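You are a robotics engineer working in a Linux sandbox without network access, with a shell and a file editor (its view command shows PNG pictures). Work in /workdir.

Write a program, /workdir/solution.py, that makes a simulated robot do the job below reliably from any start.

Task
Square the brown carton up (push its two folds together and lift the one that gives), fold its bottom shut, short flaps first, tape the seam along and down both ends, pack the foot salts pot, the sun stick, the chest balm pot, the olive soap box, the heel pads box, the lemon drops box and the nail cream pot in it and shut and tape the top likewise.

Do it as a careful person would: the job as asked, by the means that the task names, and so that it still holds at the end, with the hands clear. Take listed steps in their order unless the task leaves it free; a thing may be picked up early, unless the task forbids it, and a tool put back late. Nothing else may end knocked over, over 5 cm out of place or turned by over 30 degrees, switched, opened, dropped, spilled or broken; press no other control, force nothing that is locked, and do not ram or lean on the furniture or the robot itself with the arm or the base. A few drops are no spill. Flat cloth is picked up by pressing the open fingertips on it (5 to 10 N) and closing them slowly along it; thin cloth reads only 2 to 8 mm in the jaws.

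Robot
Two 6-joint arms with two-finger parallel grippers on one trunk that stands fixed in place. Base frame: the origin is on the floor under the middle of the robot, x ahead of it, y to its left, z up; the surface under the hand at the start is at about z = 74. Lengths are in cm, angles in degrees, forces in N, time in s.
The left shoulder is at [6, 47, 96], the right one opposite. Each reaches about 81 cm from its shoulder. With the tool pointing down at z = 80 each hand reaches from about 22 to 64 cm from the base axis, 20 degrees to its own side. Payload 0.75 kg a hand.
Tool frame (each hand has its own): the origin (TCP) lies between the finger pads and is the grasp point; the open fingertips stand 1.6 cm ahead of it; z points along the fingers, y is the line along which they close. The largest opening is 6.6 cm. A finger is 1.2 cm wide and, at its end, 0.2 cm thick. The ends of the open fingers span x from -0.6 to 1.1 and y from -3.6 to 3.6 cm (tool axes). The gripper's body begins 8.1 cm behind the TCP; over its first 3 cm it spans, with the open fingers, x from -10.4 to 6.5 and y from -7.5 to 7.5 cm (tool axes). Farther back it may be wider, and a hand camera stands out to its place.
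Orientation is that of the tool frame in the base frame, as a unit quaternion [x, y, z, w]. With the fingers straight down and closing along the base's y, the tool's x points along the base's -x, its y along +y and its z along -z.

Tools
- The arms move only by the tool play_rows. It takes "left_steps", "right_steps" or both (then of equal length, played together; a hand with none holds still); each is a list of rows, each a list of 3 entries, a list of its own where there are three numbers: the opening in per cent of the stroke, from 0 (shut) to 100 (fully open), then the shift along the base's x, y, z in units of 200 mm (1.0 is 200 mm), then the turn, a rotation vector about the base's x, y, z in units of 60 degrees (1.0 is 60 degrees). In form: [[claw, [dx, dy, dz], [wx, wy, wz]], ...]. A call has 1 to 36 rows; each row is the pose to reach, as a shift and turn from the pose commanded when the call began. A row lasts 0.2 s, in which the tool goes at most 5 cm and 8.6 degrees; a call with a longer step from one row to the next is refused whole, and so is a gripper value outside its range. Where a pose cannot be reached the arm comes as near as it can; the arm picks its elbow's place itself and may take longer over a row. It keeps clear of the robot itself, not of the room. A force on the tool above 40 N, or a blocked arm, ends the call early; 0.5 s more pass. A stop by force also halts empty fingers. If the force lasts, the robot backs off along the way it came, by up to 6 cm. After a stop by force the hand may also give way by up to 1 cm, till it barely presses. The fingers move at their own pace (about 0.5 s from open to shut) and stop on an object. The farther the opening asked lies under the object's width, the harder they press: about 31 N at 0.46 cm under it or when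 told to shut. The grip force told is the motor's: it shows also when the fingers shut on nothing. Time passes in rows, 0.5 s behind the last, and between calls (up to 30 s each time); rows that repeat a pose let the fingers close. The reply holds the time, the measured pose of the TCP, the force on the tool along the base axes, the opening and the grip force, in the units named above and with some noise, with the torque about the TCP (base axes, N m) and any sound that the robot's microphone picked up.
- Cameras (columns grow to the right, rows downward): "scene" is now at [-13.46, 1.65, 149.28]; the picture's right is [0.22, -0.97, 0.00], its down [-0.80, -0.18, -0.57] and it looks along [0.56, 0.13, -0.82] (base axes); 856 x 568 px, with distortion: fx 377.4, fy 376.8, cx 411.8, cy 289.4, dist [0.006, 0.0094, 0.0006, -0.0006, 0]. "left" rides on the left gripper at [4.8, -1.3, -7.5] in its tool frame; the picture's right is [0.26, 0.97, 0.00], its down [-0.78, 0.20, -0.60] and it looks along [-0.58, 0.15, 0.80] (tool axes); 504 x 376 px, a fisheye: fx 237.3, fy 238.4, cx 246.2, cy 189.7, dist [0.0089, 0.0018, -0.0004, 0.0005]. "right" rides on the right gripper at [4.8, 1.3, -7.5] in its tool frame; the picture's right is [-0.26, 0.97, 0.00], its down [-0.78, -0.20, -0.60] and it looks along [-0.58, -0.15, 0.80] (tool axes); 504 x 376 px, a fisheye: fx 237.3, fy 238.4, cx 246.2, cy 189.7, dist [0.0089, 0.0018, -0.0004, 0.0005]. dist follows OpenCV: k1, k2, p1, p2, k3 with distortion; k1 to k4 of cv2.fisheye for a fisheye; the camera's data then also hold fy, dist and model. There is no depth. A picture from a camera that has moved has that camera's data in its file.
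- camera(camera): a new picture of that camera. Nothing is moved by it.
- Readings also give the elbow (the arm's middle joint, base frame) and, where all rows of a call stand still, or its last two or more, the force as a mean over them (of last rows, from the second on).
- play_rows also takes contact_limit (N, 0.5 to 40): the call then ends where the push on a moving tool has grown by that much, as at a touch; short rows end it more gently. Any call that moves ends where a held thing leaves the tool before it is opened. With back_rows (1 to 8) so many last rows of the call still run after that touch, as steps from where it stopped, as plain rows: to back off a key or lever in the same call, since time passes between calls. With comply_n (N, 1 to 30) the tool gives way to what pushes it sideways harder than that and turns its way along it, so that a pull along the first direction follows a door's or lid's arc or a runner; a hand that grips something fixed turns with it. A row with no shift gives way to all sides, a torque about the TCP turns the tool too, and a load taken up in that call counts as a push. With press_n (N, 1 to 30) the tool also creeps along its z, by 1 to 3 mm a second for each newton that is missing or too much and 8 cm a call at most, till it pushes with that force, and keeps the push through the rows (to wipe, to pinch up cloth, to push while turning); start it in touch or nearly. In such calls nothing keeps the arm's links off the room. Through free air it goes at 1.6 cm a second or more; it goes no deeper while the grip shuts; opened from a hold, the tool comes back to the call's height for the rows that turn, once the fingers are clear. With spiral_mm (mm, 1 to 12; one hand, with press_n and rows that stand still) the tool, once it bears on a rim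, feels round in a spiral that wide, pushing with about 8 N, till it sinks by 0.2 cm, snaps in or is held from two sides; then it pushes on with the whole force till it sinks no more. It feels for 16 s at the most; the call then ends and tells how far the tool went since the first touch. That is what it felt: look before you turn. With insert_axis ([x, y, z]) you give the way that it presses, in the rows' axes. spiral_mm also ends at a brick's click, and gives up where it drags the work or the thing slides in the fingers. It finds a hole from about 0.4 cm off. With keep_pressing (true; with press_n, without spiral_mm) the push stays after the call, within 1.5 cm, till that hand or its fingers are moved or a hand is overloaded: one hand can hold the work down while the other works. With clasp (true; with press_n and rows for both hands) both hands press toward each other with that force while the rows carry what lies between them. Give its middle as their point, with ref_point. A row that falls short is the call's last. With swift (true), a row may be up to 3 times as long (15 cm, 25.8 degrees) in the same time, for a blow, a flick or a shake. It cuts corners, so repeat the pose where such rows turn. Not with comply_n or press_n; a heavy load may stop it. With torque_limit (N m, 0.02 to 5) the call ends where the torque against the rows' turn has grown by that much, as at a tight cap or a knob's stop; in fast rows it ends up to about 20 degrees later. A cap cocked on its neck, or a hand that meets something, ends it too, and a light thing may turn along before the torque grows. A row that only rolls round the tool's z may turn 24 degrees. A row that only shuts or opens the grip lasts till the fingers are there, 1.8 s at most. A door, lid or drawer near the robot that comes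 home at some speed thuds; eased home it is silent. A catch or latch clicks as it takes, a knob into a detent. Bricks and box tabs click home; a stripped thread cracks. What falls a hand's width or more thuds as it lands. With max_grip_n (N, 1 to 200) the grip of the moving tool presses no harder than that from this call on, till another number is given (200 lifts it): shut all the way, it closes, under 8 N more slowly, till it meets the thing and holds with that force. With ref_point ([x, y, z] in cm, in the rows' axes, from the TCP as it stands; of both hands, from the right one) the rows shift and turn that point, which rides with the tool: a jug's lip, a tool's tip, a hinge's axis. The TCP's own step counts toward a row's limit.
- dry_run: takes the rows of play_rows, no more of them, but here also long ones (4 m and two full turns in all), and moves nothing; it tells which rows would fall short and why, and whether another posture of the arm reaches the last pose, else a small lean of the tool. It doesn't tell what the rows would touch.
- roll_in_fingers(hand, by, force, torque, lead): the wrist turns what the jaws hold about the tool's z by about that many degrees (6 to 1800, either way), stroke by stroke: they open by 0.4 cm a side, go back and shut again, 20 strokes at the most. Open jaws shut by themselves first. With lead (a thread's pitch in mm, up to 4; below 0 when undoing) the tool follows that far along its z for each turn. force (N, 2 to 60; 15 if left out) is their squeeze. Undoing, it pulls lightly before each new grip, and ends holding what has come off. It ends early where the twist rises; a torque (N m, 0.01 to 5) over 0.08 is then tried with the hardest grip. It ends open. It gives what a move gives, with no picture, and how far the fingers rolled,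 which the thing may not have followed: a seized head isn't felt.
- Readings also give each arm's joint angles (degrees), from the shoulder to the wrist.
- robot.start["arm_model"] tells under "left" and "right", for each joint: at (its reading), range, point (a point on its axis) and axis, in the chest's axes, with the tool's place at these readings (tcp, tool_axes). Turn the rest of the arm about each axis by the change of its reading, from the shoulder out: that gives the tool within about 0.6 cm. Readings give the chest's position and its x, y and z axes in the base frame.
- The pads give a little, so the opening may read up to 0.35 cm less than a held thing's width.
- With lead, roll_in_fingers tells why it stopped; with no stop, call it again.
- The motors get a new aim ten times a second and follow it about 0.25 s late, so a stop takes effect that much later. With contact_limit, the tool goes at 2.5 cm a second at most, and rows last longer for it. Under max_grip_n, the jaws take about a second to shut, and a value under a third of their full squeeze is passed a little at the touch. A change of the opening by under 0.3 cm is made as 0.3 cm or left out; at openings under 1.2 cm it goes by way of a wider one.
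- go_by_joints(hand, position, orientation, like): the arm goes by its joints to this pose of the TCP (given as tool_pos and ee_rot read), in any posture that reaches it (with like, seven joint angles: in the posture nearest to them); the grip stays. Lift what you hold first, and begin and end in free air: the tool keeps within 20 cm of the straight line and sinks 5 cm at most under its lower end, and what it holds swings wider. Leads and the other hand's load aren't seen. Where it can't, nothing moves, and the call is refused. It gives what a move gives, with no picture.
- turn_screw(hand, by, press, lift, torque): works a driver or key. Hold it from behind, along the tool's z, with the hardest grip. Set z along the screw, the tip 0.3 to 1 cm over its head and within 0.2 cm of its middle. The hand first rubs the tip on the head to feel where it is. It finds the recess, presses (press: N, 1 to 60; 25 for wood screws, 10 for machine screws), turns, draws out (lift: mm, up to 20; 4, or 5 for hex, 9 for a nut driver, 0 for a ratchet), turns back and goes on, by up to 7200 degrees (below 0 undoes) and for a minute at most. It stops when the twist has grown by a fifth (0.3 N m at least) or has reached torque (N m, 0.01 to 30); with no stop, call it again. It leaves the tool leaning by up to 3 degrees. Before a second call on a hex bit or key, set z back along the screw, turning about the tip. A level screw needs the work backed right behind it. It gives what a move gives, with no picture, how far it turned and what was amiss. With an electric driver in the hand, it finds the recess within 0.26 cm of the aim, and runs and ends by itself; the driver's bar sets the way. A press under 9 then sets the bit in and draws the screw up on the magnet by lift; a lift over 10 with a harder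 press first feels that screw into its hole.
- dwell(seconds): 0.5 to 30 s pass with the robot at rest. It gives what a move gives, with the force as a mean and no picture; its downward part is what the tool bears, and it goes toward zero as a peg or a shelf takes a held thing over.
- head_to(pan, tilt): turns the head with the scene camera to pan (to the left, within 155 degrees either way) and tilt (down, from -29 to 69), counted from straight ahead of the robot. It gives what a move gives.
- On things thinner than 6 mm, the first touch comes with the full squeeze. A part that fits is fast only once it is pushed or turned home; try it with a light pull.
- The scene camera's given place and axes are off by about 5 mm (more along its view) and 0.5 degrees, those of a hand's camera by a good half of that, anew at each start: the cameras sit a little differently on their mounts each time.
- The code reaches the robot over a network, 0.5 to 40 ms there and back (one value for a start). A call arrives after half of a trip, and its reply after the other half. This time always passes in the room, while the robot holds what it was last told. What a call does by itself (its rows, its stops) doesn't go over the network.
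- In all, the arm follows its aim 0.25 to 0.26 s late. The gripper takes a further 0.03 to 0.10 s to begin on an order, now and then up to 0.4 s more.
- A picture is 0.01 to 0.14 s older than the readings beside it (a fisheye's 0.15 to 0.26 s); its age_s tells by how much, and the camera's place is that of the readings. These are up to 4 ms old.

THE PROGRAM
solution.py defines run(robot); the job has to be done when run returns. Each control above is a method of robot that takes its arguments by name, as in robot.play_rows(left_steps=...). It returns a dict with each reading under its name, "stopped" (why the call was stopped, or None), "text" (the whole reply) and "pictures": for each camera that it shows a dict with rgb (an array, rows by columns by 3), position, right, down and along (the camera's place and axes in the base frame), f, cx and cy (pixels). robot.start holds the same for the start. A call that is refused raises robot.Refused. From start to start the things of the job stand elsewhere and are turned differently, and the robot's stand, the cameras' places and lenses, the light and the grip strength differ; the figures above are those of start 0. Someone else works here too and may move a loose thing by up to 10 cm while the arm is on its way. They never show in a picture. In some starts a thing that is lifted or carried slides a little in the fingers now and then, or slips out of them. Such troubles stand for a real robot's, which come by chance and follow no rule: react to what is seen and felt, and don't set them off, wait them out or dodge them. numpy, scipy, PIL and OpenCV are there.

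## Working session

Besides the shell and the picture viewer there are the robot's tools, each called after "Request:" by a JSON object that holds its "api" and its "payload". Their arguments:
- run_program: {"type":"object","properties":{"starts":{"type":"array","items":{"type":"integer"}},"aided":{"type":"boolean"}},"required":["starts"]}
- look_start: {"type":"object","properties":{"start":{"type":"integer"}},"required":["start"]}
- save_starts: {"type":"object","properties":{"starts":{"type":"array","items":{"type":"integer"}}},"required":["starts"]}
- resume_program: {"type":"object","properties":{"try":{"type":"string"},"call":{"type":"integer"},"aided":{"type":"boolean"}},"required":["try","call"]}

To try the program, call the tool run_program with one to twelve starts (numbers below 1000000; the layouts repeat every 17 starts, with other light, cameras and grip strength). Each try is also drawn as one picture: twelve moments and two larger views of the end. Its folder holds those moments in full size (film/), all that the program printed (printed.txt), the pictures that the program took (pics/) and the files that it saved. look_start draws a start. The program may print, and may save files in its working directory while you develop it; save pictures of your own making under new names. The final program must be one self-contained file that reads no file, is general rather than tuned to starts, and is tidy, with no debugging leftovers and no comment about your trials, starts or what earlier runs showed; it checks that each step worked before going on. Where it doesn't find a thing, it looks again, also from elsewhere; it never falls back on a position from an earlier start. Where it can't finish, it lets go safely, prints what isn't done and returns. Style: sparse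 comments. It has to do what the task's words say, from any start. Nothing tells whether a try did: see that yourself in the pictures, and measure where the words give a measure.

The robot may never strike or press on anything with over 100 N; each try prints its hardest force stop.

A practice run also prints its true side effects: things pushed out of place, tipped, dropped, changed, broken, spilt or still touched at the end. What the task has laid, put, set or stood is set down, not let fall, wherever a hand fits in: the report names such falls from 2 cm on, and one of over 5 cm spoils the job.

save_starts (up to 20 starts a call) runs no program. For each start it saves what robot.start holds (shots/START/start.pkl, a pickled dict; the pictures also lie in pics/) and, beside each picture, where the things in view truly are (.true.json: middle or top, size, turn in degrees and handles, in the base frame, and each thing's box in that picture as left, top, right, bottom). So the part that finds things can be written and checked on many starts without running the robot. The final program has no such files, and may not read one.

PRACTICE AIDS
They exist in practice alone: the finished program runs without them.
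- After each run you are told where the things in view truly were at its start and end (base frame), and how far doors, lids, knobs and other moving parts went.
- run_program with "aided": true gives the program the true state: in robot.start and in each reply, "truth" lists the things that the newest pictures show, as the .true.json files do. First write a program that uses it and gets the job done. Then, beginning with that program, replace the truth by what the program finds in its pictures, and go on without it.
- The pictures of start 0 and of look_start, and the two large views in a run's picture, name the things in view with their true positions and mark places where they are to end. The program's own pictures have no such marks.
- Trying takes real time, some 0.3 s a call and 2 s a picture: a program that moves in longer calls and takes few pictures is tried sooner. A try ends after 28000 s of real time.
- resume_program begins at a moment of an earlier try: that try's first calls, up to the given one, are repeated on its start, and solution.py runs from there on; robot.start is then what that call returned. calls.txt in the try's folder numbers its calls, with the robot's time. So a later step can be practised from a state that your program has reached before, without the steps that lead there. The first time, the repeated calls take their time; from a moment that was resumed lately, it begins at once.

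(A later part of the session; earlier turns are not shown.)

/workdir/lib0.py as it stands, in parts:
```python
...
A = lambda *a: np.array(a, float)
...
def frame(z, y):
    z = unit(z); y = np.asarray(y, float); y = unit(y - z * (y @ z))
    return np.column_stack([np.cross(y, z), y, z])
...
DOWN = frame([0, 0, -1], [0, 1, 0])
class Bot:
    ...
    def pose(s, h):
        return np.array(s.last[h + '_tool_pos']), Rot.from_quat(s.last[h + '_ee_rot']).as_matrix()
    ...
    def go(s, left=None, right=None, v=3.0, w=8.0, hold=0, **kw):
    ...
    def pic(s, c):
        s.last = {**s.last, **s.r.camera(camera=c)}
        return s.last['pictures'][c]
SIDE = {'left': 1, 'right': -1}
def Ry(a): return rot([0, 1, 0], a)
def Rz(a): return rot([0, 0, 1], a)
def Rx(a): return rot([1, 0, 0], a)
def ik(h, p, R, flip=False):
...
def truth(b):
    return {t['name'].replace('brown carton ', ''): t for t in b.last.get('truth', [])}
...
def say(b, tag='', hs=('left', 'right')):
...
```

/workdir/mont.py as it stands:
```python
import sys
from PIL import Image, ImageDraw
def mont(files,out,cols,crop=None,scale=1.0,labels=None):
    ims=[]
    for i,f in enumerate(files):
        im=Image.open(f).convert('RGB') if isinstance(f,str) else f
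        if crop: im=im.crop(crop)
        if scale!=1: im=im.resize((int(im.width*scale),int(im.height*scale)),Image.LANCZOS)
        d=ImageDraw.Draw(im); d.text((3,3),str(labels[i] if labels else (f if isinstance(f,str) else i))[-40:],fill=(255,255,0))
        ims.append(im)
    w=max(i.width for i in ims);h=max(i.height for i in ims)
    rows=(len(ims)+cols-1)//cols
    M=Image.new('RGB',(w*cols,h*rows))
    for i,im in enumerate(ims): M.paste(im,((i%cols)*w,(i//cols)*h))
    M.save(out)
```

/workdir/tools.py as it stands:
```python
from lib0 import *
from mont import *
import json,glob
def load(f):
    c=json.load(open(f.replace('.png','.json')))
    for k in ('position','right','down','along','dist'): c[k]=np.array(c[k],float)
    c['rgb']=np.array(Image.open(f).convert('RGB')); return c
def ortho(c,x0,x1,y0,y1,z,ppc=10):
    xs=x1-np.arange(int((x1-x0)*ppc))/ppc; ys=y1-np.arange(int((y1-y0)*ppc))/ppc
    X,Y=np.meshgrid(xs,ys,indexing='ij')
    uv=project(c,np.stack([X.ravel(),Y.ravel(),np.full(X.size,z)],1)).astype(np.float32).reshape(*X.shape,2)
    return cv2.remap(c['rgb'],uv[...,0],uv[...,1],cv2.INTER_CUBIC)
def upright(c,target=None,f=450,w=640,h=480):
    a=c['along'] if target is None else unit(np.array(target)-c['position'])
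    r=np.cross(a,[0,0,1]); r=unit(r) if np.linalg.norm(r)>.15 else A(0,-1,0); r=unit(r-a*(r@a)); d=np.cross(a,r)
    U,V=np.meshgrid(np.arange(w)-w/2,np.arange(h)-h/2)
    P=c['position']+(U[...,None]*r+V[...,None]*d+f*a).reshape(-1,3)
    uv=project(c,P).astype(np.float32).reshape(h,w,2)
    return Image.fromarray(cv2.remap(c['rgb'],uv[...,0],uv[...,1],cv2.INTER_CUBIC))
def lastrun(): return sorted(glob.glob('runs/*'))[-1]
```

```bash
cd /workdir; cat > sv.py <<'E'
import sys
from tools import *
# sv.py [run] [first] [count] [step]
run=sys.argv[1] if len(sys.argv)>1 and sys.argv[1]!='-' else lastrun()
if not run.startswith('runs'): run=glob.glob(f'runs/{int(run):03d}_*')[0]
sel=eval('slice('+sys.argv[2].replace(':',',')+')') if len(sys.argv)>2 else slice(1,None)
f=float(sys.argv[3]) if len(sys.argv)>3 else 620
fs=sorted(glob.glob(run+'/pics/*scene.png'),key=lambda s:int(s.split('/')[-1].split('_')[0]))[sel]
mont([upright(load(x),[41,-6,86],f=f,w=480,h=340) for x in fs],'v/a.png',3 if len(fs)>4 else 2,labels=[x.split('/')[-1] for x in fs])
E
python3 sv.py - 2:6
```

```text
(no output)
```

View /workdir/v/a.png

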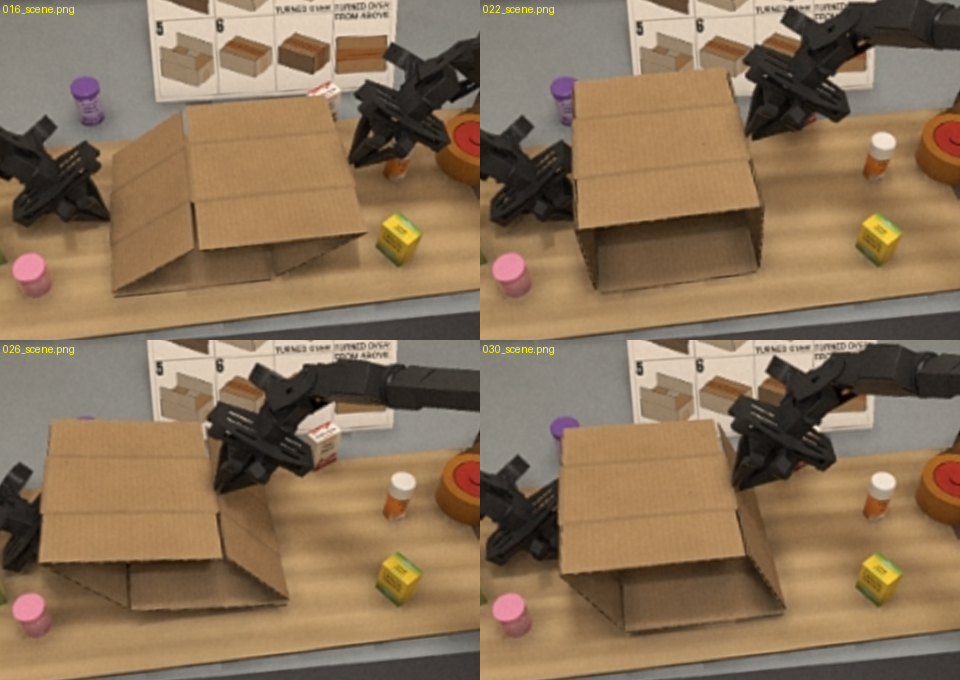

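```bash
cd /workdir; ls runs/012_start3; cat >> lib0.py <<'E'
def fk(h, q):
    k = -SIDE[h]
    R0 = Rz(k * q[0]); R1 = R0 @ Ry(q[1]); R2 = R1 @ Ry(q[2]); R3 = R2 @ Rz(k * q[3]); R4 = R3 @ Ry(q[4]); R5 = R4 @ Rz(k * q[5])
    s = A(6, 47 * SIDE[h], 96); e = s + R1 @ A(5.955, 0, 30); w = e + 30 * R2[:, 2]; p = w + 20 * R5[:, 2]
    ax = [k * R0[:, 2], R0[:, 1], R0[:, 1], k * R2[:, 2], R3[:, 1], k * R4[:, 2]]
    J = np.array([np.r_[np.cross(a, p - o) / 100, a] for a, o in zip(ax, (s, s, e, w, w, w))]).T
    return p, R5, J, e, w
E
cat >> tools.py <<'E'
def readlog(run):
    out=[]
    with open(run+'/log.pkl','rb') as f:
        while True:
            try: out.append(pickle.load(f))
            except EOFError: return out
E
python3 - <<'E'
from tools import *
for h in SIDE:
    D=[];Tq=[];E=[]
    for r in ('009','011','012'):
        for cmd,L in readlog(f'runs/{r}_start3'):
            if L['stopped']: continue
            q=np.delete(np.array(L[h+'_joint angles']),2); qc=ik(h,*cmd[h])
            p,R,J,_,_=fk(h,q); E.append(p-L[h+'_tool_pos'])
            q=ik(h,L[h+'_tool_pos'],Rot.from_quat(L[h+'_ee_rot']).as_matrix())
            D.append(np.radians(q-qc)); Tq.append(J.T@np.r_[L[h+'_ft_force'],L[h+'_wrist_torque']])
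    D=np.array(D);Tq=np.array(Tq);print(h,np.std(E,0),np.mean(E,0))
    for j in range(6):
        ok=np.ones(len(D),bool)
        for it in range(3):
            c=np.polyfit(D[ok,j],Tq[ok,j],1); res=Tq[:,j]-np.polyval(c,D[:,j]); ok=abs(res)<2*res[ok].std()
        print(j,'K %.1f off %.2f res %.2f'%(c[0],c[1],res[ok].std()),'dq range',np.degrees([D[:,j].min(),D[:,j].max()]))
    print(np.degrees(D[[0,1,8,9,10]]))
E
```

```text
calls.txt
film
film.png
log.pkl
pics
printed.txt
solution.py
left [0.03 0.02 0.03] [-0.01 -0.01 -0.02]
0 K 64.0 off 0.47 res 0.38 dq range [-5.74  0.05]
1 K 106.0 off 0.28 res 0.82 dq range [-1.68  1.05]
2 K 194.9 off -3.24 res 1.13 dq range [-0.16  2.61]
3 K 24.4 off -0.98 res 0.63 dq range [-1.42  1.96]
4 K 72.6 off 0.44 res 0.45 dq range [-0.51  0.9 ]
5 K 1.3 off 0.02 res 0.05 dq range [-2.98  0.07]
[[-0.33 -1.14 -0.16  0.36  0.79 -0.1 ]
 [-0.1  -1.22  1.04  0.38  0.19 -0.53]
 [ 0.01  0.73  0.8   1.18 -0.13 -0.82]
 [-0.25  0.66  0.8   0.79  0.54 -0.78]
 [-0.33 -1.12  1.39  1.16  0.84 -1.22]]
right [0.03 0.02 0.03] [-0.    0.01 -0.02]
0 K 73.8 off 0.16 res 0.37 dq range [-6.35  0.77]
1 K 102.4 off 0.63 res 1.16 dq range [-1.96  1.27]
2 K 133.0 off -1.28 res 1.07 dq range [-1.34  2.09]
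3 K 17.3 off -0.56 res 0.44 dq range [-2.17  2.09]
4 K 52.4 off -0.62 res 1.17 dq range [-0.75  1.05]
5 K 2.4 off -0.03 res 0.09 dq range [-1.75  2.37]
[[-0.05  0.28 -0.52  0.29  1.   -0.03]
 [ 0.16 -1.35  0.74  0.27  0.36  0.37]
 [ 0.09  0.8   0.77  0.93  0.13 -0.39]
 [-0.37  0.89  0.09  0.56  0.69 -0.57]
 [-0.33 -1.4   0.63  0.87  0.91 -0.04]]
```

```bash
cd /workdir; cat > e1.py <<'E'
def tcp(tip,R): return np.array(tip)-1.6*R[:,2]
def run(robot):
    b=Bot(robot); b.pic('scene')
    GL,GR=.25/.066,1.15/.066; b.grip={'left':GL,'right':GR}
    RR=Rx(36)@DOWN; RL=Rx(-36)@DOWN
    say(b)
    p=b.pose('right')[0]; q=b.pose('left')[0]
    b.go(right=[(p+A(0,-3,2),RR,GR),(p+A(0,-12,4),RR,GR)],v=1); say(b,'rel 85')
    b.last=robot.dwell(seconds=10); say(b)
    b.go(left=[(q+A(0,3,5),RL,GL),(q+A(0,8,20),RL,GL)],v=2); b.pic('scene'); say(b)
    # left presses the floor of the tube, right pushes the upper corner
    T=truth(b); C=A(*T['brown carton']['centre']); print(C)
    RP=frame([1,-.4,-1],[0,1,0])
    b.go(left=[(tcp(C+A(-16,5,14),RP),RP,0)]);b.go(left=[(tcp(C+A(-16,3,4),RP),RP,0),(tcp(C+A(-10,3,1),RP),RP,0),(tcp(C+A(-10,3,-1.5),RP),RP,0)],v=1.5); say(b,'press'); b.pic('scene')
    RR=Rx(60)@DOWN
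    def arc(a): t=math.radians(a); return tcp(C+A(0,-11,0)+A(0,-12*math.cos(t),12*math.sin(t)),RR)
    b.go(right=[(arc(50),RR,0)])
    for a in (90,100,110,120,130):
        b.go(right=[(arc(x),RR,0) for x in range(60,a+1,10)],v=1.5); say(b,a)
        b.go(right=[(arc(x),RR,0) for x in range(a,59,-10)],v=1.5); say(b,'rel')
    b.pic('scene')
E
cat lib0.py e1.py > solution.py
```

```text
(no output)
```

Request:
{"api": "resume_program", "payload": {"try": "012_start3", "call": 17, "aided": true}}

```text
start 3: the program ran to its end; ended at 72 s after 20 calls; force stops 0; side effects: none; picture: runs/013_start3/film.png
truly, at the start (base frame, cm): foot salts pot middle [63.8, 16.5, 77.7], turned -75.0 degrees; brown carton inside top [36.1, 1.3, 82.7], turned -88.0 degrees; sun stick middle [45.9, -31.3, 78.8], turned -70.0 degrees; chest balm pot middle [45.6, 22.1, 77.0], turned -33.0 degrees; olive soap box middle [37.2, 29.0, 78.6], turned -160.0 degrees; heel pads box middle [58.2, -21.8, 78.4], turned 118.0 degrees; lemon drops box middle [31.8, -27.7, 77.9], turned 34.0 degrees; nail cream pot middle [31.4, 22.3, 77.4], turned 12.0 degrees; brown carton back bottom flap middle [32.2, -13.8, 76.0], turned to 0.0 degrees (shut 90.0, open 0.0); brown carton back wall middle [41.1, -13.5, 76.0], turned to 178.0 degrees (shut 90.0, open 0.0); packing board middle [40.8, -6.1, 74.4], turned -88.0 degrees; brown carton front bottom flap middle [31.7, 1.2, 75.1], turned to 0.0 degrees (shut 90.0, open 0.0); brown carton back top flap middle [50.0, -13.3, 76.0], turned to 0.0 degrees (shut 90.0, open 0.0); brown carton left bottom flap middle [32.0, 4.7, 75.7], turned to 0.0 degrees (shut 90.0, open 0.0); brown carton left wall middle [40.5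, 4.9, 75.7], turned to 2.0 degrees (shut 90.0, open 0.0); brown carton front top flap middle [49.5, 1.7, 75.1], turned to 0.0 degrees (shut 90.0, open 0.0)
truly, at the end (base frame, cm): brown carton middle [41.3, 1.4, 75.1], turned -89.0 degrees; foot salts pot middle [63.8, 16.5, 77.7], turned -75.0 degrees; brown carton inside top [36.9, 1.3, 82.7], turned -89.0 degrees; sun stick middle [45.9, -31.3, 78.8], turned -70.0 degrees; chest balm pot middle [45.7, 22.1, 77.0], turned -33.0 degrees; olive soap box middle [37.2, 29.0, 78.6], turned -160.0 degrees; heel pads box middle [58.2, -21.8, 78.4], turned 118.0 degrees; lemon drops box middle [31.8, -27.7, 77.9], turned 34.0 degrees; nail cream pot middle [31.4, 22.3, 77.4], turned 12.0 degrees; brown carton back wall middle [41.6, -12.2, 81.7], turned to 155.4 degrees (shut 90.0, open 0.0); brown carton right wall middle [41.6, -16.5, 78.2], turned to 24.6 degrees (shut 90.0, open 0.0); brown carton left bottom flap middle [32.8, 5.5, 78.6], turned to 0.0 degrees (shut 90.0, open 0.0); brown carton back bottom flap middle [32.7, -12.4, 81.7], turned to 0.0 degrees (shut 90.0, open 0.0); brown carton right bottom flap middle [33.1, -16.6, 78.2], turned to -0.0 degrees (shut 90.0, open 0.0); brown carton back top flap middle [50.4, -12.1, 81.7], turned to 0.0 degrees (shut 90.0, open 0.0); brown carton front bottom flap middle [32.5, 1.3, 75.1], turned to 0.0 degrees (shut 90.0, open 0.0)
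truly, parts that move: brown carton back bottom flap turns from 90 (shut) to 0 (open) degrees: 0 at the start, 0 to 0 on the way, 0 at the end; brown carton back wall turns from 90 (shut) to 0 (open) degrees: 178 at the start, 94.7 to 178 on the way, 155.4 at the end; brown carton front bottom flap turns from 90 (shut) to 0 (open) degrees: 0 at the start, 0 to 0 on the way, 0 at the end; brown carton back top flap turns from 90 (shut) to 0 (open) degrees: 0 at the start, 0 to 0 on the way, 0 at the end; brown carton left bottom flap turns from 90 (shut) to 0 (open) degrees: 0 at the start, 0 to 0 on the way, 0 at the end; brown carton left wall turns from 90 (shut) to 0 (open) degrees: 2 at the start, 2 to 85.3 on the way, 25.7 at the end; brown carton front top flap turns from 90 (shut) to 0 (open) degrees: 0 at the start, 0 to 0 on the way, 0 at the end; brown carton left top flap turns from 90 (shut) to 0 (open) degrees: 0 at the start, 0 to 0 on the way, 0 at the end
[] t22.7 l:d(0.0,0.0,0.0) F(5,-2,2) o0.1 r:d(0.0,0.0,0.0) F(-8,-6,2) o1.1 | a=85  C[41.4, 1.4, 75.2] y-89.0 t1
[rel 85] t26.1 l:d(-0.0,-0.0,0.0) F(4,-2,2) o0.1 r:d(0.1,0.7,-0.3) F(10,4,-2) o1.1 | a=28  C[41.3, 1.4, 75.1] y-89.0 t0
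[] t36.6 l:d(-0.1,0.0,0.0) F(2,-0,2) o0.2 r:d(-0.1,0.6,-0.3) F(7,2,-2) o1.1 | a=28  C[41.3, 1.4, 75.1] y-89.0 t0
[] t39.4 l:d(-0.8,-0.4,-1.1) F(1,-1,-6) o0.2 r:d(-0.1,0.6,-0.3) F(5,3,-1) o1.1 | a=28  C[41.3, 1.4, 75.1] y-89.0 t0
[41.3  1.4 75.1]
[press] t43.4 l:d(-6.2,0.6,7.4) F(-1,6,5) o0.0 r:d(-0.1,0.6,-0.2) F(5,2,-1) o1.1 | a=28  C[41.3, 1.4, 75.1] y-89.0 t0
[90] t46.9 l:d(-6.2,0.5,7.5) F(-1,5,3) o0.0 r:d(-0.4,0.2,0.2) F(-6,-4,3) o0.0 | a=28  C[41.3, 1.4, 75.1] y-89.0 t0
[rel] t48.8 l:d(-6.2,0.4,7.5) F(-0,4,2) o0.0 r:d(0.1,0.6,-0.0) F(4,4,-3) o0.0 | a=28  C[41.3, 1.4, 75.1] y-89.0 t0
[100] t51.1 l:d(-6.2,0.4,7.5) F(-0,4,3) o0.0 r:d(-0.6,0.3,0.1) F(-6,-4,2) o0.0 | a=28  C[41.3, 1.4, 75.1] y-89.0 t0
[rel] t53.5 l:d(-6.2,0.4,7.5) F(-1,3,3) o0.0 r:d(0.0,0.6,-0.2) F(6,3,-4) o0.0 | a=28  C[41.3, 1.4, 75.1] y-89.0 t0
[110] t56.2 l:d(-6.2,0.3,7.5) F(-1,3,3) o0.0 r:d(-0.1,0.3,0.1) F(-7,-5,3) o0.0 | a=28  C[41.3, 1.4, 75.1] y-89.0 t0
[rel] t58.9 l:d(-6.2,0.3,7.5) F(-0,3,3) o0.0 r:d(-0.0,0.6,-0.3) F(7,4,-5) o0.0 | a=28  C[41.3, 1.4, 75.1] y-89.0 t0
[120] t62.0 l:d(-6.2,0.3,7.5) F(-0,2,2) o0.0 r:d(-0.2,0.2,0.1) F(-7,-5,4) o0.0 | a=28  C[41.3, 1.4, 75.1] y-89.0 t0
[rel] t65.1 l:d(-6.2,0.3,7.4) F(-0,2,3) o0.0 r:d(0.1,0.6,-0.1) F(5,2,-4) o0.0 | a=28  C[41.3, 1.4, 75.1] y-89.0 t0
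[130] t68.7 l:d(-6.2,0.3,7.4) F(1,2,1) o0.0 r:d(-0.4,0.3,0.0) F(-6,-4,4) o0.0 | a=26  C[41.3, 1.4, 75.1] y-89.0 t0
[rel] t72.2 l:d(-6.3,0.3,7.4) F(-0,1,2) o0.0 r:d(-0.0,0.7,-0.4) F(6,3,-4) o0.0 | a=25  C[41.3, 1.4, 75.1] y-89.0 t0
```

```bash
cd /workdir; cat > e1.py <<'E'
def tcp(tip,R): return np.array(tip)-1.6*R[:,2]
def run(robot):
    b=Bot(robot); b.pic('scene')
    GL,GR=.25/.066,1.15/.066; b.grip={'left':GL,'right':GR}
    RR=Rx(36)@DOWN; RL=Rx(-36)@DOWN
    cx=41.2; yr=-24.5; yl=yr+37
    b.cmd['left']=(tcp([cx-.3,yl-1.6,74.7],RL),RL); t=math.radians(15)
    b.cmd['right']=(tcp([cx-.5,yr+15-15*math.cos(t)+1.3,75.2+15*math.sin(t)],RR),RR)
    L=[];R=[]
    for a in (25,40,55,70,80,90,97):
        t=math.radians(a); e=max(0.3,1.8-a/40); sh=14*(a-15)/82
        L.append((tcp([cx-.2*e,yl-e-sh,74.7],RL),RL,GL)); R.append((tcp([cx-.3*e,yr+15-15*math.cos(t)+e-.3-sh,75.2+15*math.sin(t)],RR),RR,GR))
    for l,r in zip(L,R): b.go(left=[l],right=[r],v=1.); say(b)
    b.pic('scene')
    yb=yr+15-14
    def arc(a,r=15): t=math.radians(a); return tcp([cx,yb-r*math.cos(t),75.2+r*math.sin(t)],RR)
    b.go(right=[(arc(97,13.7),RR,GR)]); say(b,'press')
    b.go(left=[(b.cmd['left'][0]+A(0,10,5),RL,GL),(b.cmd['left'][0]+A(0,22,22),RL,GL)]); say(b,'left away'); b.pic('scene')
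    for a in (110,125,140,150):
        b.go(right=[(arc(a,13.7),RR,GR)],v=1); say(b,a)
    b.pic('scene')
    b.go(right=[(arc(a,14.5),RR,GR) for a in (140,125,110,100,90,80,70)],v=1.5); say(b,'back')
    b.go(right=[(arc(70,25),RR,GR)]); b.pic('scene'); say(b)
E
cat lib0.py e1.py > solution.py
```

```text
(no output)
```

Request:
{"api": "resume_program", "payload": {"try": "012_start3", "call": 11, "aided": true}}

```text
start 3: the program ran to its end; ended at 36 s after 20 calls; force stops 1, the hardest at 40 N; side effects: none; picture: runs/014_start3/film.png
truly, at the start (base frame, cm): foot salts pot middle [63.8, 16.5, 77.7], turned -75.0 degrees; brown carton inside top [36.1, 1.3, 82.7], turned -88.0 degrees; sun stick middle [45.9, -31.3, 78.8], turned -70.0 degrees; chest balm pot middle [45.6, 22.1, 77.0], turned -33.0 degrees; olive soap box middle [37.2, 29.0, 78.6], turned -160.0 degrees; heel pads box middle [58.2, -21.8, 78.4], turned 118.0 degrees; lemon drops box middle [31.8, -27.7, 77.9], turned 34.0 degrees; nail cream pot middle [31.4, 22.3, 77.4], turned 12.0 degrees; brown carton back bottom flap middle [32.2, -13.8, 76.0], turned to 0.0 degrees (shut 90.0, open 0.0); brown carton back wall middle [41.1, -13.5, 76.0], turned to 178.0 degrees (shut 90.0, open 0.0); packing board middle [40.8, -6.1, 74.4], turned -88.0 degrees; brown carton front bottom flap middle [31.7, 1.2, 75.1], turned to 0.0 degrees (shut 90.0, open 0.0); brown carton back top flap middle [50.0, -13.3, 76.0], turned to 0.0 degrees (shut 90.0, open 0.0); brown carton left bottom flap middle [32.0, 4.7, 75.7], turned to 0.0 degrees (shut 90.0, open 0.0); brown carton left wall middle [40.5, 4.9, 75.7], turned to 2.0 degrees (shut 90.0, open 0.0); brown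 carton front top flap middle [49.5, 1.7, 75.1], turned to 0.0 degrees (shut 90.0, open 0.0)
truly, at the end (base frame, cm): brown carton middle [42.0, -12.6, 75.1], turned -90.0 degrees; foot salts pot middle [63.8, 16.5, 77.7], turned -75.0 degrees; brown carton inside top [37.6, -12.6, 82.7], turned -90.0 degrees; sun stick middle [46.0, -32.1, 78.8], turned -70.0 degrees; chest balm pot middle [46.4, 21.1, 77.0], turned -30.0 degrees; olive soap box middle [37.5, 28.3, 78.6], turned -160.0 degrees; heel pads box middle [58.3, -22.6, 78.4], turned 118.0 degrees; lemon drops box middle [32.0, -28.4, 77.9], turned 34.0 degrees; nail cream pot middle [31.7, 21.5, 77.4], turned 11.0 degrees; brown carton right wall middle [42.1, -25.9, 82.4], turned to 73.5 degrees (shut 90.0, open 0.0); brown carton back wall middle [42.1, -16.9, 89.8], turned to 106.5 degrees (shut 90.0, open 0.0); brown carton right bottom flap middle [33.6, -26.0, 82.4], turned to -0.0 degrees (shut 90.0, open 0.0); brown carton back bottom flap middle [33.2, -16.9, 89.8], turned to 0.0 degrees (shut 90.0, open 0.0); brown carton right top flap middle [50.6, -25.9, 82.4], turned to -0.0 degrees (shut 90.0, open 0.0); brown carton back top flap middle [50.9, -16.8, 89.8], turned to 0.0 degrees (shut 90.0, open 0.0); red tape gun middle [43.6, -45.7, 77.8], turned 2.0 degrees
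truly, parts that move: brown carton back bottom flap turns from 90 (shut) to 0 (open) degrees: 0 at the start, 0 to 0 on the way, 0 at the end; brown carton back wall turns from 90 (shut) to 0 (open) degrees: 178 at the start, 45 to 178 on the way, 106.5 at the end; brown carton front bottom flap turns from 90 (shut) to 0 (open) degrees: 0 at the start, 0 to 0.9 on the way, 0.9 at the end; brown carton back top flap turns from 90 (shut) to 0 (open) degrees: 0 at the start, 0 to 0 on the way, 0 at the end; brown carton left bottom flap turns from 90 (shut) to 0 (open) degrees: 0 at the start, 0 to 0 on the way, 0 at the end; brown carton left wall turns from 90 (shut) to 0 (open) degrees: 2 at the start, 2 to 90 on the way, 73.5 at the end; brown carton front top flap turns from 90 (shut) to 0 (open) degrees: 0 at the start, 0 to 0.1 on the way, 0.1 at the end; brown carton left top flap turns from 90 (shut) to 0 (open) degrees: 0 at the start, 0 to 0 on the way, 0 at the end
[] t15.7 l:d(1.3,2.3,0.2) F(-7,14,9) o0.1 r:d(0.2,-1.3,-0.7) F(0,-6,-7) o1.0 | a=14 
[] t17.0 l:d(2.0,2.9,0.2) F(-6,16,10) o0.1 r:d(0.3,-1.3,-0.8) F(-1,-7,-5) o1.0 | a=14 
[] t18.1 l:d(2.6,3.2,0.2) F(-5,14,9) o0.1 r:d(0.3,-1.4,-0.8) F(-1,-6,-4) o1.1 | a=31 
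[] t19.2 l:d(2.3,2.6,0.3) F(-5,17,12) o0.1 r:d(0.1,-0.7,-0.7) F(0,-2,-6) o1.1 | a=61 
[] t20.2 l:d(2.1,2.3,0.2) F(-5,11,5) o0.1 r:d(0.2,-0.6,-0.5) F(-0,-3,-2) o1.1 | a=74 
[] t21.1 l:d(2.1,2.3,0.3) F(-5,13,8) o0.1 r:d(0.1,-0.5,-0.2) F(-0,-2,0) o1.1 | a=85 
[] t22.0 l:d(2.3,2.5,0.3) F(-9,20,10) o0.1 r:d(0.4,-1.2,0.0) F(-6,-9,4) o1.0 | a=89 
[press] t22.8 l:d(2.3,2.5,0.2) F(-8,18,9) o0.1 r:d(0.7,-1.0,1.3) F(-3,-10,15) o1.1 | a=90  C[42.6, -11.1, 75.2] y-92.0 t1
[left away] t25.5 l:d(0.1,-0.1,-1.1) F(1,-0,-4) o0.2 r:d(0.7,-0.4,1.3) F(1,-4,10) o1.2 | a=92  C[42.5, -11.1, 75.1] y-91.0 t0
[110] t26.8 l:d(0.1,-0.1,-1.0) F(2,-1,-5) o0.2 r:d(0.7,0.0,1.5) F(-1,-1,11) o1.2 | a=105  C[42.5, -11.1, 75.1] y-91.0 t0
[125] t28.1 l:d(0.1,-0.1,-0.9) F(1,-2,-4) o0.2 r:d(-0.1,0.2,0.9) F(-5,-2,5) o1.2 | a=126  C[41.4, -12.6, 75.1] y-90.0 t0
[140] t29.5 l:d(0.1,-0.1,-0.9) F(1,-0,-5) o0.2 r:d(0.6,-0.2,1.8) F(-9,-10,20) o1.1 | a=135  C[42.1, -12.2, 75.1] y-90.0 t0
STOP stopped in row 3 (right hand): the force on the tool passed its limit at 40 N (the reading
[150] t31.1 l:d(0.0,0.0,0.0) F(-1,0,-1) o0.2 r:d(0.0,0.0,0.0) F(-1,-1,1) o1.1 | a=135  C[43.1, -10.7, 75.1] y-91.0 t0
[back] t34.8 l:d(0.0,0.0,0.0) F(-1,0,-0) o0.2 r:d(0.3,0.4,0.7) F(2,-1,7) o1.2 | a=75  C[42.0, -12.6, 75.1] y-90.0 t0
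[] t36.1 l:d(0.0,0.0,0.0) F(-1,-0,-1) o0.2 r:d(0.0,0.3,-0.5) F(1,0,-5) o1.1 | a=74  C[42.0, -12.6, 75.1] y-90.0 t0
```

```bash
cd /workdir; python3 sv.py - " -4:None"
```

```text
(no output)
```

View /workdir/v/a.png

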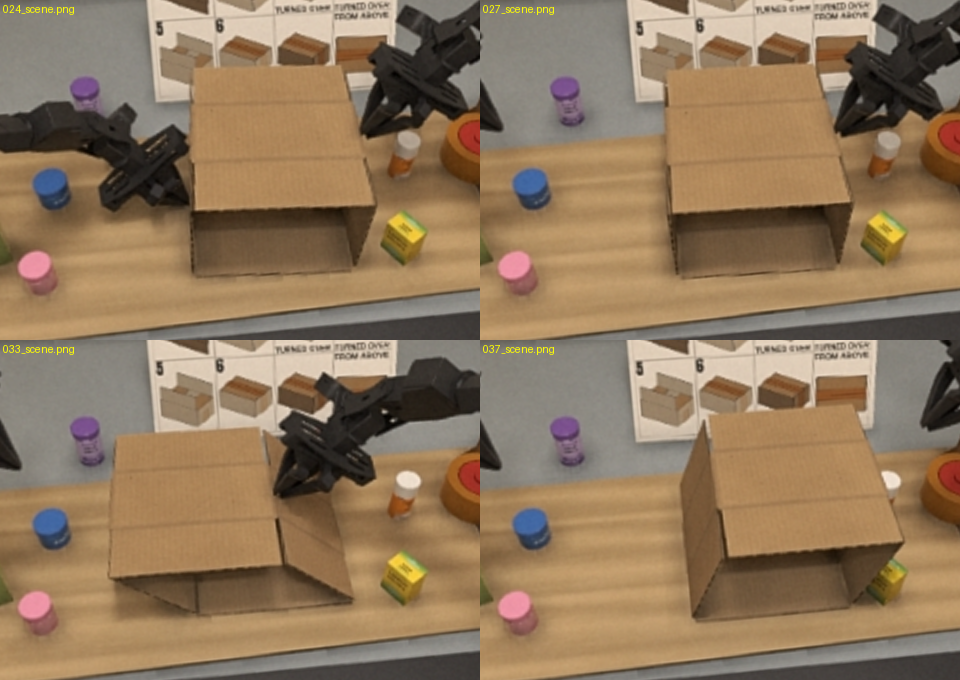

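```bash
cd /workdir; cat runs/014_start3/calls.txt | tail -12| tr '\n' ';'; cat > e1.py <<'E'
def tcp(tip,R): return np.array(tip)-1.6*R[:,2]
def run(robot):
    b=Bot(robot); b.pic('scene')
    GR=1.15/.066; b.grip={'left':3,'right':GR}
    RR=Rx(36)@DOWN
    cx=41.2; yb=-23.5
    def arc(a,r=15): t=math.radians(a); return tcp([cx,yb-r*math.cos(t),75.2+r*math.sin(t)],RR)
    b.go(right=[(arc(137,13.7),RR,GR)],v=1); say(b)
    b.last=robot.dwell(seconds=30); say(b)
    for a in (125,110,100,90,80):
        b.go(right=[(arc(a,14.7),RR,GR)],v=1); say(b,a)
    for k in range(3):
        b.go(right=[(arc(a,14),RR,GR) for a in (90,100,110,125,137)],v=1.5); say(b)
        b.go(right=[(arc(a,14.7),RR,GR) for a in (125,110,100,90,80)],v=1.5); say(b)
    b.go(right=[(arc(75,17),RR,GR),(arc(70,25),RR,GR)],v=1); b.pic('scene'); say(b)
E
cat lib0.py e1.py > solution.py
```

```text
20 22.0 s camera;21 22.8 s play_rows;22 25.5 s play_rows;23 25.5 s camera;24 26.8 s play_rows;25 28.1 s play_rows;26 29.5 s play_rows;27 31.1 s play_rows;28 31.1 s camera;29 34.8 s play_rows;30 36.1 s play_rows;31 36.1 s camera;
```

Request:
{"api": "resume_program", "payload": {"try": "014_start3", "call": 25, "aided": true}}

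```text
start 3: the program ran to its end; ended at 86 s after 16 calls; force stops 0; side effects: none; picture: runs/015_start3/film.png
truly, at the start (base frame, cm): foot salts pot middle [63.8, 16.5, 77.7], turned -75.0 degrees; brown carton inside top [36.1, 1.3, 82.7], turned -88.0 degrees; sun stick middle [45.9, -31.3, 78.8], turned -70.0 degrees; chest balm pot middle [45.6, 22.1, 77.0], turned -33.0 degrees; olive soap box middle [37.2, 29.0, 78.6], turned -160.0 degrees; heel pads box middle [58.2, -21.8, 78.4], turned 118.0 degrees; lemon drops box middle [31.8, -27.7, 77.9], turned 34.0 degrees; nail cream pot middle [31.4, 22.3, 77.4], turned 12.0 degrees; brown carton back bottom flap middle [32.2, -13.8, 76.0], turned to 0.0 degrees (shut 90.0, open 0.0); brown carton back wall middle [41.1, -13.5, 76.0], turned to 178.0 degrees (shut 90.0, open 0.0); packing board middle [40.8, -6.1, 74.4], turned -88.0 degrees; brown carton front bottom flap middle [31.7, 1.2, 75.1], turned to 0.0 degrees (shut 90.0, open 0.0); brown carton back top flap middle [50.0, -13.3, 76.0], turned to 0.0 degrees (shut 90.0, open 0.0); brown carton left bottom flap middle [32.0, 4.7, 75.7], turned to 0.0 degrees (shut 90.0, open 0.0); brown carton left wall middle [40.5, 4.9, 75.7], turned to 2.0 degrees (shut 90.0, open 0.0); brown carton front top flap middle [49.5, 1.7, 75.1], turned to 0.0 degrees (shut 90.0, open 0.0)
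truly, at the end (base frame, cm): brown carton middle [43.7, -13.8, 75.1], turned -89.0 degrees; foot salts pot middle [63.8, 16.5, 77.7], turned -75.0 degrees; brown carton inside top [39.2, -13.9, 82.7], turned -89.0 degrees; sun stick middle [46.0, -32.1, 78.8], turned -70.0 degrees; chest balm pot middle [46.4, 21.1, 77.0], turned -30.0 degrees; olive soap box middle [37.5, 28.3, 78.6], turned -160.0 degrees; heel pads box middle [62.0, -20.7, 75.4], turned 92.0 degrees; lemon drops box middle [32.0, -28.6, 77.9], turned 33.0 degrees; nail cream pot middle [31.7, 21.5, 77.4], turned 11.0 degrees; brown carton right wall middle [43.9, -25.9, 82.7], turned to 83.2 degrees (shut 90.0, open 0.0); brown carton right bottom flap middle [35.4, -26.0, 82.7], turned to 0.1 degrees (shut 90.0, open 0.0); brown carton back wall middle [43.7, -15.5, 90.3], turned to 96.8 degrees (shut 90.0, open 0.0); brown carton back bottom flap middle [34.8, -15.7, 90.3], turned to 0.0 degrees (shut 90.0, open 0.0); brown carton right top flap middle [52.4, -25.7, 82.7], turned to 0.0 degrees (shut 90.0, open 0.0); brown carton back top flap middle [52.6, -15.4, 90.3], turned to 0.0 degrees (shut 90.0, open 0.0); red tape gun middle [43.6, -45.7, 77.8], turned 2.0 degrees
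truly, parts that move: brown carton back bottom flap turns from 90 (shut) to 0 (open) degrees: 0 at the start, 0 to 0 on the way, 0 at the end; brown carton back wall turns from 90 (shut) to 0 (open) degrees: 178 at the start, 45 to 178 on the way, 96.8 at the end; brown carton front bottom flap turns from 90 (shut) to 0 (open) degrees: 0 at the start, 0 to 0.9 on the way, 0.9 at the end; brown carton back top flap turns from 90 (shut) to 0 (open) degrees: 0 at the start, 0 to 0 on the way, 0 at the end; brown carton left bottom flap turns from 90 (shut) to 0 (open) degrees: 0 at the start, 0 to 0 on the way, 0 at the end; brown carton left wall turns from 90 (shut) to 0 (open) degrees: 2 at the start, 2 to 90 on the way, 83.2 at the end; brown carton front top flap turns from 90 (shut) to 0 (open) degrees: 0 at the start, 0 to 0.1 on the way, 0.1 at the end; brown carton right wall turns from 90 (shut) to 0 (open) degrees: 11.6 at the start, 11.6 to 135 on the way, 83.2 at the end
[] t29.5 l:d(0.0,0.0,0.1) F(2,-2,-4) o0.2 r:d(0.8,-0.3,1.3) F(-10,-10,21) o1.2 | a=135  C[42.0, -12.8, 75.1] y-90.0 t0
[] t60.0 l:d(0.2,0.0,0.5) F(1,-1,-1) o0.2 r:d(1.0,-0.1,1.3) F(-4,-5,20) o1.2 | a=135  C[42.2, -12.5, 75.1] y-90.0 t0
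[125] t61.4 l:d(0.2,0.0,0.5) F(2,-2,-2) o0.2 r:d(0.2,0.2,-1.2) F(8,5,-3) o1.1 | a=134  C[42.2, -13.8, 75.1] y-89.0 t0
[110] t62.7 l:d(0.2,0.0,0.6) F(2,-1,-2) o0.2 r:d(0.2,0.4,-0.7) F(6,5,-0) o1.2 | a=119  C[42.2, -13.8, 75.1] y-89.0 t0
[100] t63.8 l:d(0.2,0.0,0.6) F(1,-1,-1) o0.2 r:d(0.2,0.6,-0.4) F(6,6,4) o1.2 | a=110  C[42.2, -13.8, 75.1] y-89.0 t0
[90] t64.9 l:d(0.2,0.0,0.6) F(2,-0,-1) o0.2 r:d(0.3,0.7,-0.0) F(5,5,6) o1.2 | a=100  C[42.2, -13.8, 75.1] y-89.0 t0
[80] t66.0 l:d(0.2,0.0,0.6) F(2,-1,-1) o0.2 r:d(0.3,0.8,0.4) F(2,2,13) o1.2 | a=91  C[42.2, -13.8, 75.1] y-89.0 t0
[] t68.7 l:d(0.2,0.0,0.6) F(2,-2,-1) o0.2 r:d(0.9,-0.6,1.0) F(-10,-10,21) o1.2 | a=135  C[42.7, -12.9, 75.1] y-90.0 t0
[] t71.7 l:d(0.2,0.0,0.6) F(2,-0,-1) o0.2 r:d(0.3,0.8,0.3) F(1,2,12) o1.2 | a=91  C[42.6, -13.8, 75.1] y-89.0 t0
[] t74.4 l:d(0.2,0.0,0.6) F(1,-1,-1) o0.2 r:d(1.0,-0.7,1.1) F(-9,-11,20) o1.2 | a=135  C[43.2, -12.9, 75.1] y-89.0 t0
[] t77.3 l:d(0.2,0.1,0.6) F(2,0,-0) o0.2 r:d(0.3,0.6,0.3) F(3,2,12) o1.2 | a=91  C[43.2, -14.0, 75.1] y-89.0 t0
[] t80.0 l:d(0.2,0.1,0.7) F(1,-1,-1) o0.2 r:d(1.0,-0.8,1.1) F(-9,-11,21) o1.2 | a=135  C[43.7, -13.1, 75.1] y-89.0 t0
[] t82.9 l:d(0.2,0.0,0.7) F(1,-0,-1) o0.2 r:d(0.3,0.9,0.3) F(2,2,12) o1.2 | a=91  C[43.7, -13.8, 75.1] y-89.0 t0
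[] t85.9 l:d(0.2,0.0,0.7) F(1,-1,-2) o0.2 r:d(0.1,0.0,-1.5) F(0,0,-6) o1.1 | a=83  C[43.7, -13.8, 75.1] y-89.0 t0
```

```bash
cd /workdir; cat > e1.py <<'E'
def tcp(tip,R): return np.array(tip)-1.6*R[:,2]
def run(robot):
    b=Bot(robot); b.pic('scene')
    GR=1.15/.066; b.grip={'left':3,'right':GR}
    RR=Rx(36)@DOWN
    cx=41.2; yb=-23.5
    def arc(a,r=15): t=math.radians(a); return tcp([cx,yb-r*math.cos(t),75.2+r*math.sin(t)],RR)
    for hold in (1,10,30,60):
        b.go(right=[(arc(130,13.7),RR,GR)],v=1); say(b,'at',('right',))
        for k in range(math.ceil(hold/30)): b.last=robot.dwell(seconds=min(30,hold))
        b.go(right=[(arc(a,14.3),RR,GR) for a in (125,110,100,90)]+[(arc(a,15),RR,GR) for a in (80,70,62)],v=1); say(b,hold,('right',))
        b.go(right=[(arc(a,14.3),RR,GR) for a in (70,80,90,100,110,120)],v=1)
E
cat lib0.py e1.py > solution.py
```

```text
(no output)
```

Request:
{"api": "resume_program", "payload": {"try": "014_start3", "call": 25, "aided": true}}

```text
start 3: the program ran to its end; ended at 172 s after 18 calls; force stops 0; side effects: pk carton right is still touched; pk carton back is still touched; picture: runs/016_start3/film.png
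truly, at the start (base frame, cm): foot salts pot middle [63.8, 16.5, 77.7], turned -75.0 degrees; brown carton inside top [36.1, 1.3, 82.7], turned -88.0 degrees; sun stick middle [45.9, -31.3, 78.8], turned -70.0 degrees; chest balm pot middle [45.6, 22.1, 77.0], turned -33.0 degrees; olive soap box middle [37.2, 29.0, 78.6], turned -160.0 degrees; heel pads box middle [58.2, -21.8, 78.4], turned 118.0 degrees; lemon drops box middle [31.8, -27.7, 77.9], turned 34.0 degrees; nail cream pot middle [31.4, 22.3, 77.4], turned 12.0 degrees; brown carton back bottom flap middle [32.2, -13.8, 76.0], turned to 0.0 degrees (shut 90.0, open 0.0); brown carton back wall middle [41.1, -13.5, 76.0], turned to 178.0 degrees (shut 90.0, open 0.0); packing board middle [40.8, -6.1, 74.4], turned -88.0 degrees; brown carton front bottom flap middle [31.7, 1.2, 75.1], turned to 0.0 degrees (shut 90.0, open 0.0); brown carton back top flap middle [50.0, -13.3, 76.0], turned to 0.0 degrees (shut 90.0, open 0.0); brown carton left bottom flap middle [32.0, 4.7, 75.7], turned to 0.0 degrees (shut 90.0, open 0.0); brown carton left wall middle [40.5, 4.9, 75.7], turned to 2.0 degrees (shut 90.0, open 0.0); brown carton front top flap middle [49.5, 1.7, 75.1], turned to 0.0 degrees (shut 90.0, open 0.0)
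truly, at the end (base frame, cm): brown carton middle [41.3, -14.2, 75.1], turned -90.0 degrees; foot salts pot middle [63.8, 16.5, 77.7], turned -75.0 degrees; brown carton inside top [36.8, -14.2, 82.7], turned -90.0 degrees; sun stick middle [46.0, -32.1, 78.8], turned -70.0 degrees; chest balm pot middle [46.4, 21.0, 77.0], turned -30.0 degrees; olive soap box middle [37.5, 28.2, 78.6], turned -160.0 degrees; heel pads box middle [58.3, -22.7, 78.4], turned 118.0 degrees; lemon drops box middle [32.1, -29.9, 77.9], turned 19.0 degrees; nail cream pot middle [31.7, 21.5, 77.4], turned 11.0 degrees; brown carton right wall middle [41.3, -20.8, 81.4], turned to 127.0 degrees (shut 90.0, open 0.0); brown carton right bottom flap middle [32.8, -20.9, 81.3], turned to 0.0 degrees (shut 90.0, open 0.0); brown carton right top flap middle [49.8, -20.8, 81.3], turned to 0.0 degrees (shut 90.0, open 0.0); brown carton back wall middle [41.3, -5.2, 87.4], turned to 53.0 degrees (shut 90.0, open 0.0); brown carton back bottom flap middle [32.4, -5.2, 87.4], turned to 0.0 degrees (shut 90.0, open 0.0); brown carton back top flap middle [50.2, -5.1, 87.4], turned to 0.0 degrees (shut 90.0, open 0.0); brown carton front bottom flap middle [32.4, -14.2, 75.1], turned to 0.8 degrees (shut 90.0, open 0.0)
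truly, parts that move: brown carton back bottom flap turns from 90 (shut) to 0 (open) degrees: 0 at the start, 0 to 0 on the way, 0 at the end; brown carton back wall turns from 90 (shut) to 0 (open) degrees: 178 at the start, 45 to 178 on the way, 53 at the end; brown carton front bottom flap turns from 90 (shut) to 0 (open) degrees: 0 at the start, 0 to 0.9 on the way, 0.8 at the end; brown carton back top flap turns from 90 (shut) to 0 (open) degrees: 0 at the start, 0 to 0 on the way, 0 at the end; brown carton left bottom flap turns from 90 (shut) to 0 (open) degrees: 0 at the start, 0 to 0 on the way, 0 at the end; brown carton left wall turns from 90 (shut) to 0 (open) degrees: 2 at the start, 2 to 2 on the way, 2 at the end; brown carton front top flap turns from 90 (shut) to 0 (open) degrees: 0 at the start, 0 to 0 on the way, 0 at the end; brown carton right wall turns from 90 (shut) to 0 (open) degrees: 126 at the start, 66.3 to 135 on the way, 127 at the end
[at] t29.1 r:d(0.2,-0.1,0.1) F(-7,-5,12) o1.2 | a=135  C[41.4, -13.8, 75.1] y-90.0 t0
[1] t35.4 r:d(0.8,-0.3,0.3) F(1,-2,9) o1.1 | a=66  C[42.0, -13.2, 75.1] y-90.0 t0
[at] t41.1 r:d(0.5,1.8,2.9) F(-4,5,26) o1.4 | a=115  C[41.8, -7.4, 75.1] y-92.0 t0
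[10] t56.3 r:d(0.8,-0.3,0.4) F(2,-3,9) o1.2 | a=67  C[42.0, -13.5, 75.1] y-90.0 t0
[at] t62.1 r:d(0.1,0.3,0.1) F(2,3,8) o1.2 | a=135  C[41.1, -13.3, 75.1] y-90.0 t0
[30] t97.3 r:d(0.7,-0.4,0.5) F(2,-2,11) o1.2 | a=68  C[41.6, -13.7, 75.1] y-90.0 t0
[at] t102.5 r:d(0.1,0.4,0.1) F(-0,2,7) o1.2 | a=135  C[41.1, -13.3, 75.1] y-89.0 t0
[60] t168.3 r:d(0.9,-0.3,0.6) F(1,-4,14) o1.2 | a=70  C[41.7, -14.0, 75.1] y-89.0 t0
```

```bash
cd /workdir; cat > e1.py <<'E'
import time
def tcp(tip,R): return np.array(tip)-1.6*R[:,2]
def run(robot):
    b=Bot(robot); b.pic('scene'); t0=time.time()
    GR=1.15/.066; b.grip={'left':3,'right':GR}
    RR=Rx(36)@DOWN
    cx=41.2; yb=-23.5
    def arc(a,r=15): t=math.radians(a); return tcp([cx,yb-r*math.cos(t),75.2+r*math.sin(t)],RR)
    for hold in (1,20):
        b.go(right=[(arc(130,13.7),RR,GR)],v=1); say(b,'at',('right',))
        b.last=robot.dwell(seconds=hold)
        b.go(right=[(arc(a,14.3),RR,GR) for a in (125,110,100,90)],v=1); say(b,'back',('right',))
        b.go(right=[(arc(88,17),RR,GR),(arc(70,19),RR,GR)],v=1); say(b,hold,('right',))
        b.last=robot.dwell(seconds=3); say(b,hold,('right',))
        b.go(right=[(arc(55,16),RR,0),(arc(60,13),RR,0)]+[(arc(a,13),RR,0) for a in (70,80,90,100,110,120)],v=1); GR=0
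    print(time.time()-t0)
E
cat lib0.py e1.py > solution.py
```

```text
(no output)
```

Request:
{"api": "resume_program", "payload": {"try": "014_start3", "call": 25, "aided": true}}

```text
start 3: the program ran to its end; ended at 82 s after 13 calls; force stops 0; side effects: pk carton right is still touched; picture: runs/017_start3/film.png
truly, at the start (base frame, cm): foot salts pot middle [63.8, 16.5, 77.7], turned -75.0 degrees; brown carton inside top [36.1, 1.3, 82.7], turned -88.0 degrees; sun stick middle [45.9, -31.3, 78.8], turned -70.0 degrees; chest balm pot middle [45.6, 22.1, 77.0], turned -33.0 degrees; olive soap box middle [37.2, 29.0, 78.6], turned -160.0 degrees; heel pads box middle [58.2, -21.8, 78.4], turned 118.0 degrees; lemon drops box middle [31.8, -27.7, 77.9], turned 34.0 degrees; nail cream pot middle [31.4, 22.3, 77.4], turned 12.0 degrees; brown carton back bottom flap middle [32.2, -13.8, 76.0], turned to 0.0 degrees (shut 90.0, open 0.0); brown carton back wall middle [41.1, -13.5, 76.0], turned to 178.0 degrees (shut 90.0, open 0.0); packing board middle [40.8, -6.1, 74.4], turned -88.0 degrees; brown carton front bottom flap middle [31.7, 1.2, 75.1], turned to 0.0 degrees (shut 90.0, open 0.0); brown carton back top flap middle [50.0, -13.3, 76.0], turned to 0.0 degrees (shut 90.0, open 0.0); brown carton left bottom flap middle [32.0, 4.7, 75.7], turned to 0.0 degrees (shut 90.0, open 0.0); brown carton left wall middle [40.5, 4.9, 75.7], turned to 2.0 degrees (shut 90.0, open 0.0); brown carton front top flap middle [49.5, 1.7, 75.1], turned to 0.0 degrees (shut 90.0, open 0.0)
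truly, at the end (base frame, cm): brown carton middle [41.5, -5.2, 75.1], turned -90.0 degrees; foot salts pot middle [63.8, 16.5, 77.7], turned -75.0 degrees; sun stick middle [46.0, -32.1, 78.8], turned -70.0 degrees; chest balm pot middle [46.4, 21.1, 77.0], turned -30.0 degrees; olive soap box middle [37.5, 28.3, 78.6], turned -160.0 degrees; heel pads box middle [58.3, -22.6, 78.4], turned 118.0 degrees; lemon drops box middle [31.9, -28.7, 77.9], turned 32.0 degrees; nail cream pot middle [31.7, 21.5, 77.4], turned 11.0 degrees; brown carton right wall middle [41.5, -17.1, 82.7], turned to 84.9 degrees (shut 90.0, open 0.0); brown carton right bottom flap middle [33.1, -17.1, 82.7], turned to 0.0 degrees (shut 90.0, open 0.0); brown carton right top flap middle [50.0, -17.1, 82.7], turned to -0.0 degrees (shut 90.0, open 0.0); brown carton back wall middle [41.5, -6.6, 90.4], turned to 95.1 degrees (shut 90.0, open 0.0); brown carton back bottom flap middle [32.7, -6.6, 90.4], turned to 0.0 degrees (shut 90.0, open 0.0); brown carton back top flap middle [50.4, -6.6, 90.4], turned to 0.0 degrees (shut 90.0, open 0.0); packing board middle [41.0, -6.8, 74.4], turned -88.0 degrees; brown carton front bottom flap middle [32.7, -5.2, 75.1], turned to 0.9 degrees (shut 90.0, open 0.0)
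truly, parts that move: brown carton back bottom flap turns from 90 (shut) to 0 (open) degrees: 0 at the start, 0 to 0 on the way, 0 at the end; brown carton back wall turns from 90 (shut) to 0 (open) degrees: 178 at the start, 45 to 178 on the way, 95.1 at the end; brown carton front bottom flap turns from 90 (shut) to 0 (open) degrees: 0 at the start, 0 to 0.9 on the way, 0.9 at the end; brown carton back top flap turns from 90 (shut) to 0 (open) degrees: 0 at the start, 0 to 0 on the way, 0 at the end; brown carton left bottom flap turns from 90 (shut) to 0 (open) degrees: 0 at the start, 0 to 0 on the way, 0 at the end; brown carton left wall turns from 90 (shut) to 0 (open) degrees: 2 at the start, 2 to 83.1 on the way, 83.1 at the end; brown carton front top flap turns from 90 (shut) to 0 (open) degrees: 0 at the start, 0 to 0 on the way, 0 at the end; brown carton right wall turns from 90 (shut) to 0 (open) degrees: 126 at the start, 83.1 to 135 on the way, 84.9 at the end
[at] t29.1 r:d(0.3,-0.2,0.1) F(-7,-5,12) o1.2 | a=135  C[41.3, -13.9, 75.1] y-90.0 t0
[back] t33.6 r:d(0.3,1.1,0.1) F(4,5,8) o1.2 | a=105  C[41.3, -14.7, 75.1] y-90.0 t0
[1] t35.9 r:d(0.5,0.0,-1.0) F(9,1,-3) o1.1 | a=89  C[41.3, -14.7, 75.1] y-90.0 t0
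[1] t39.4 r:d(0.4,-0.0,-0.9) F(7,1,-2) o1.1 | a=89  C[41.3, -14.7, 75.1] y-90.0 t0
[at] t46.6 r:d(-0.2,-0.5,-0.7) F(-6,-5,2) o0.0 | a=102  C[41.5, -5.8, 75.1] y-90.0 t0
[back] t70.1 r:d(0.3,-0.1,-1.2) F(9,3,-4) o0.0 | a=83  C[41.5, -5.6, 75.1] y-90.0 t0
[20] t72.4 r:d(0.3,-0.0,-1.0) F(9,2,-2) o0.0 | a=83  C[41.5, -5.6, 75.1] y-90.0 t0
[20] t75.9 r:d(0.2,-0.1,-0.9) F(8,2,-3) o0.0 | a=83  C[41.5, -5.6, 75.1] y-90.0 t0
60.24708151817322
```

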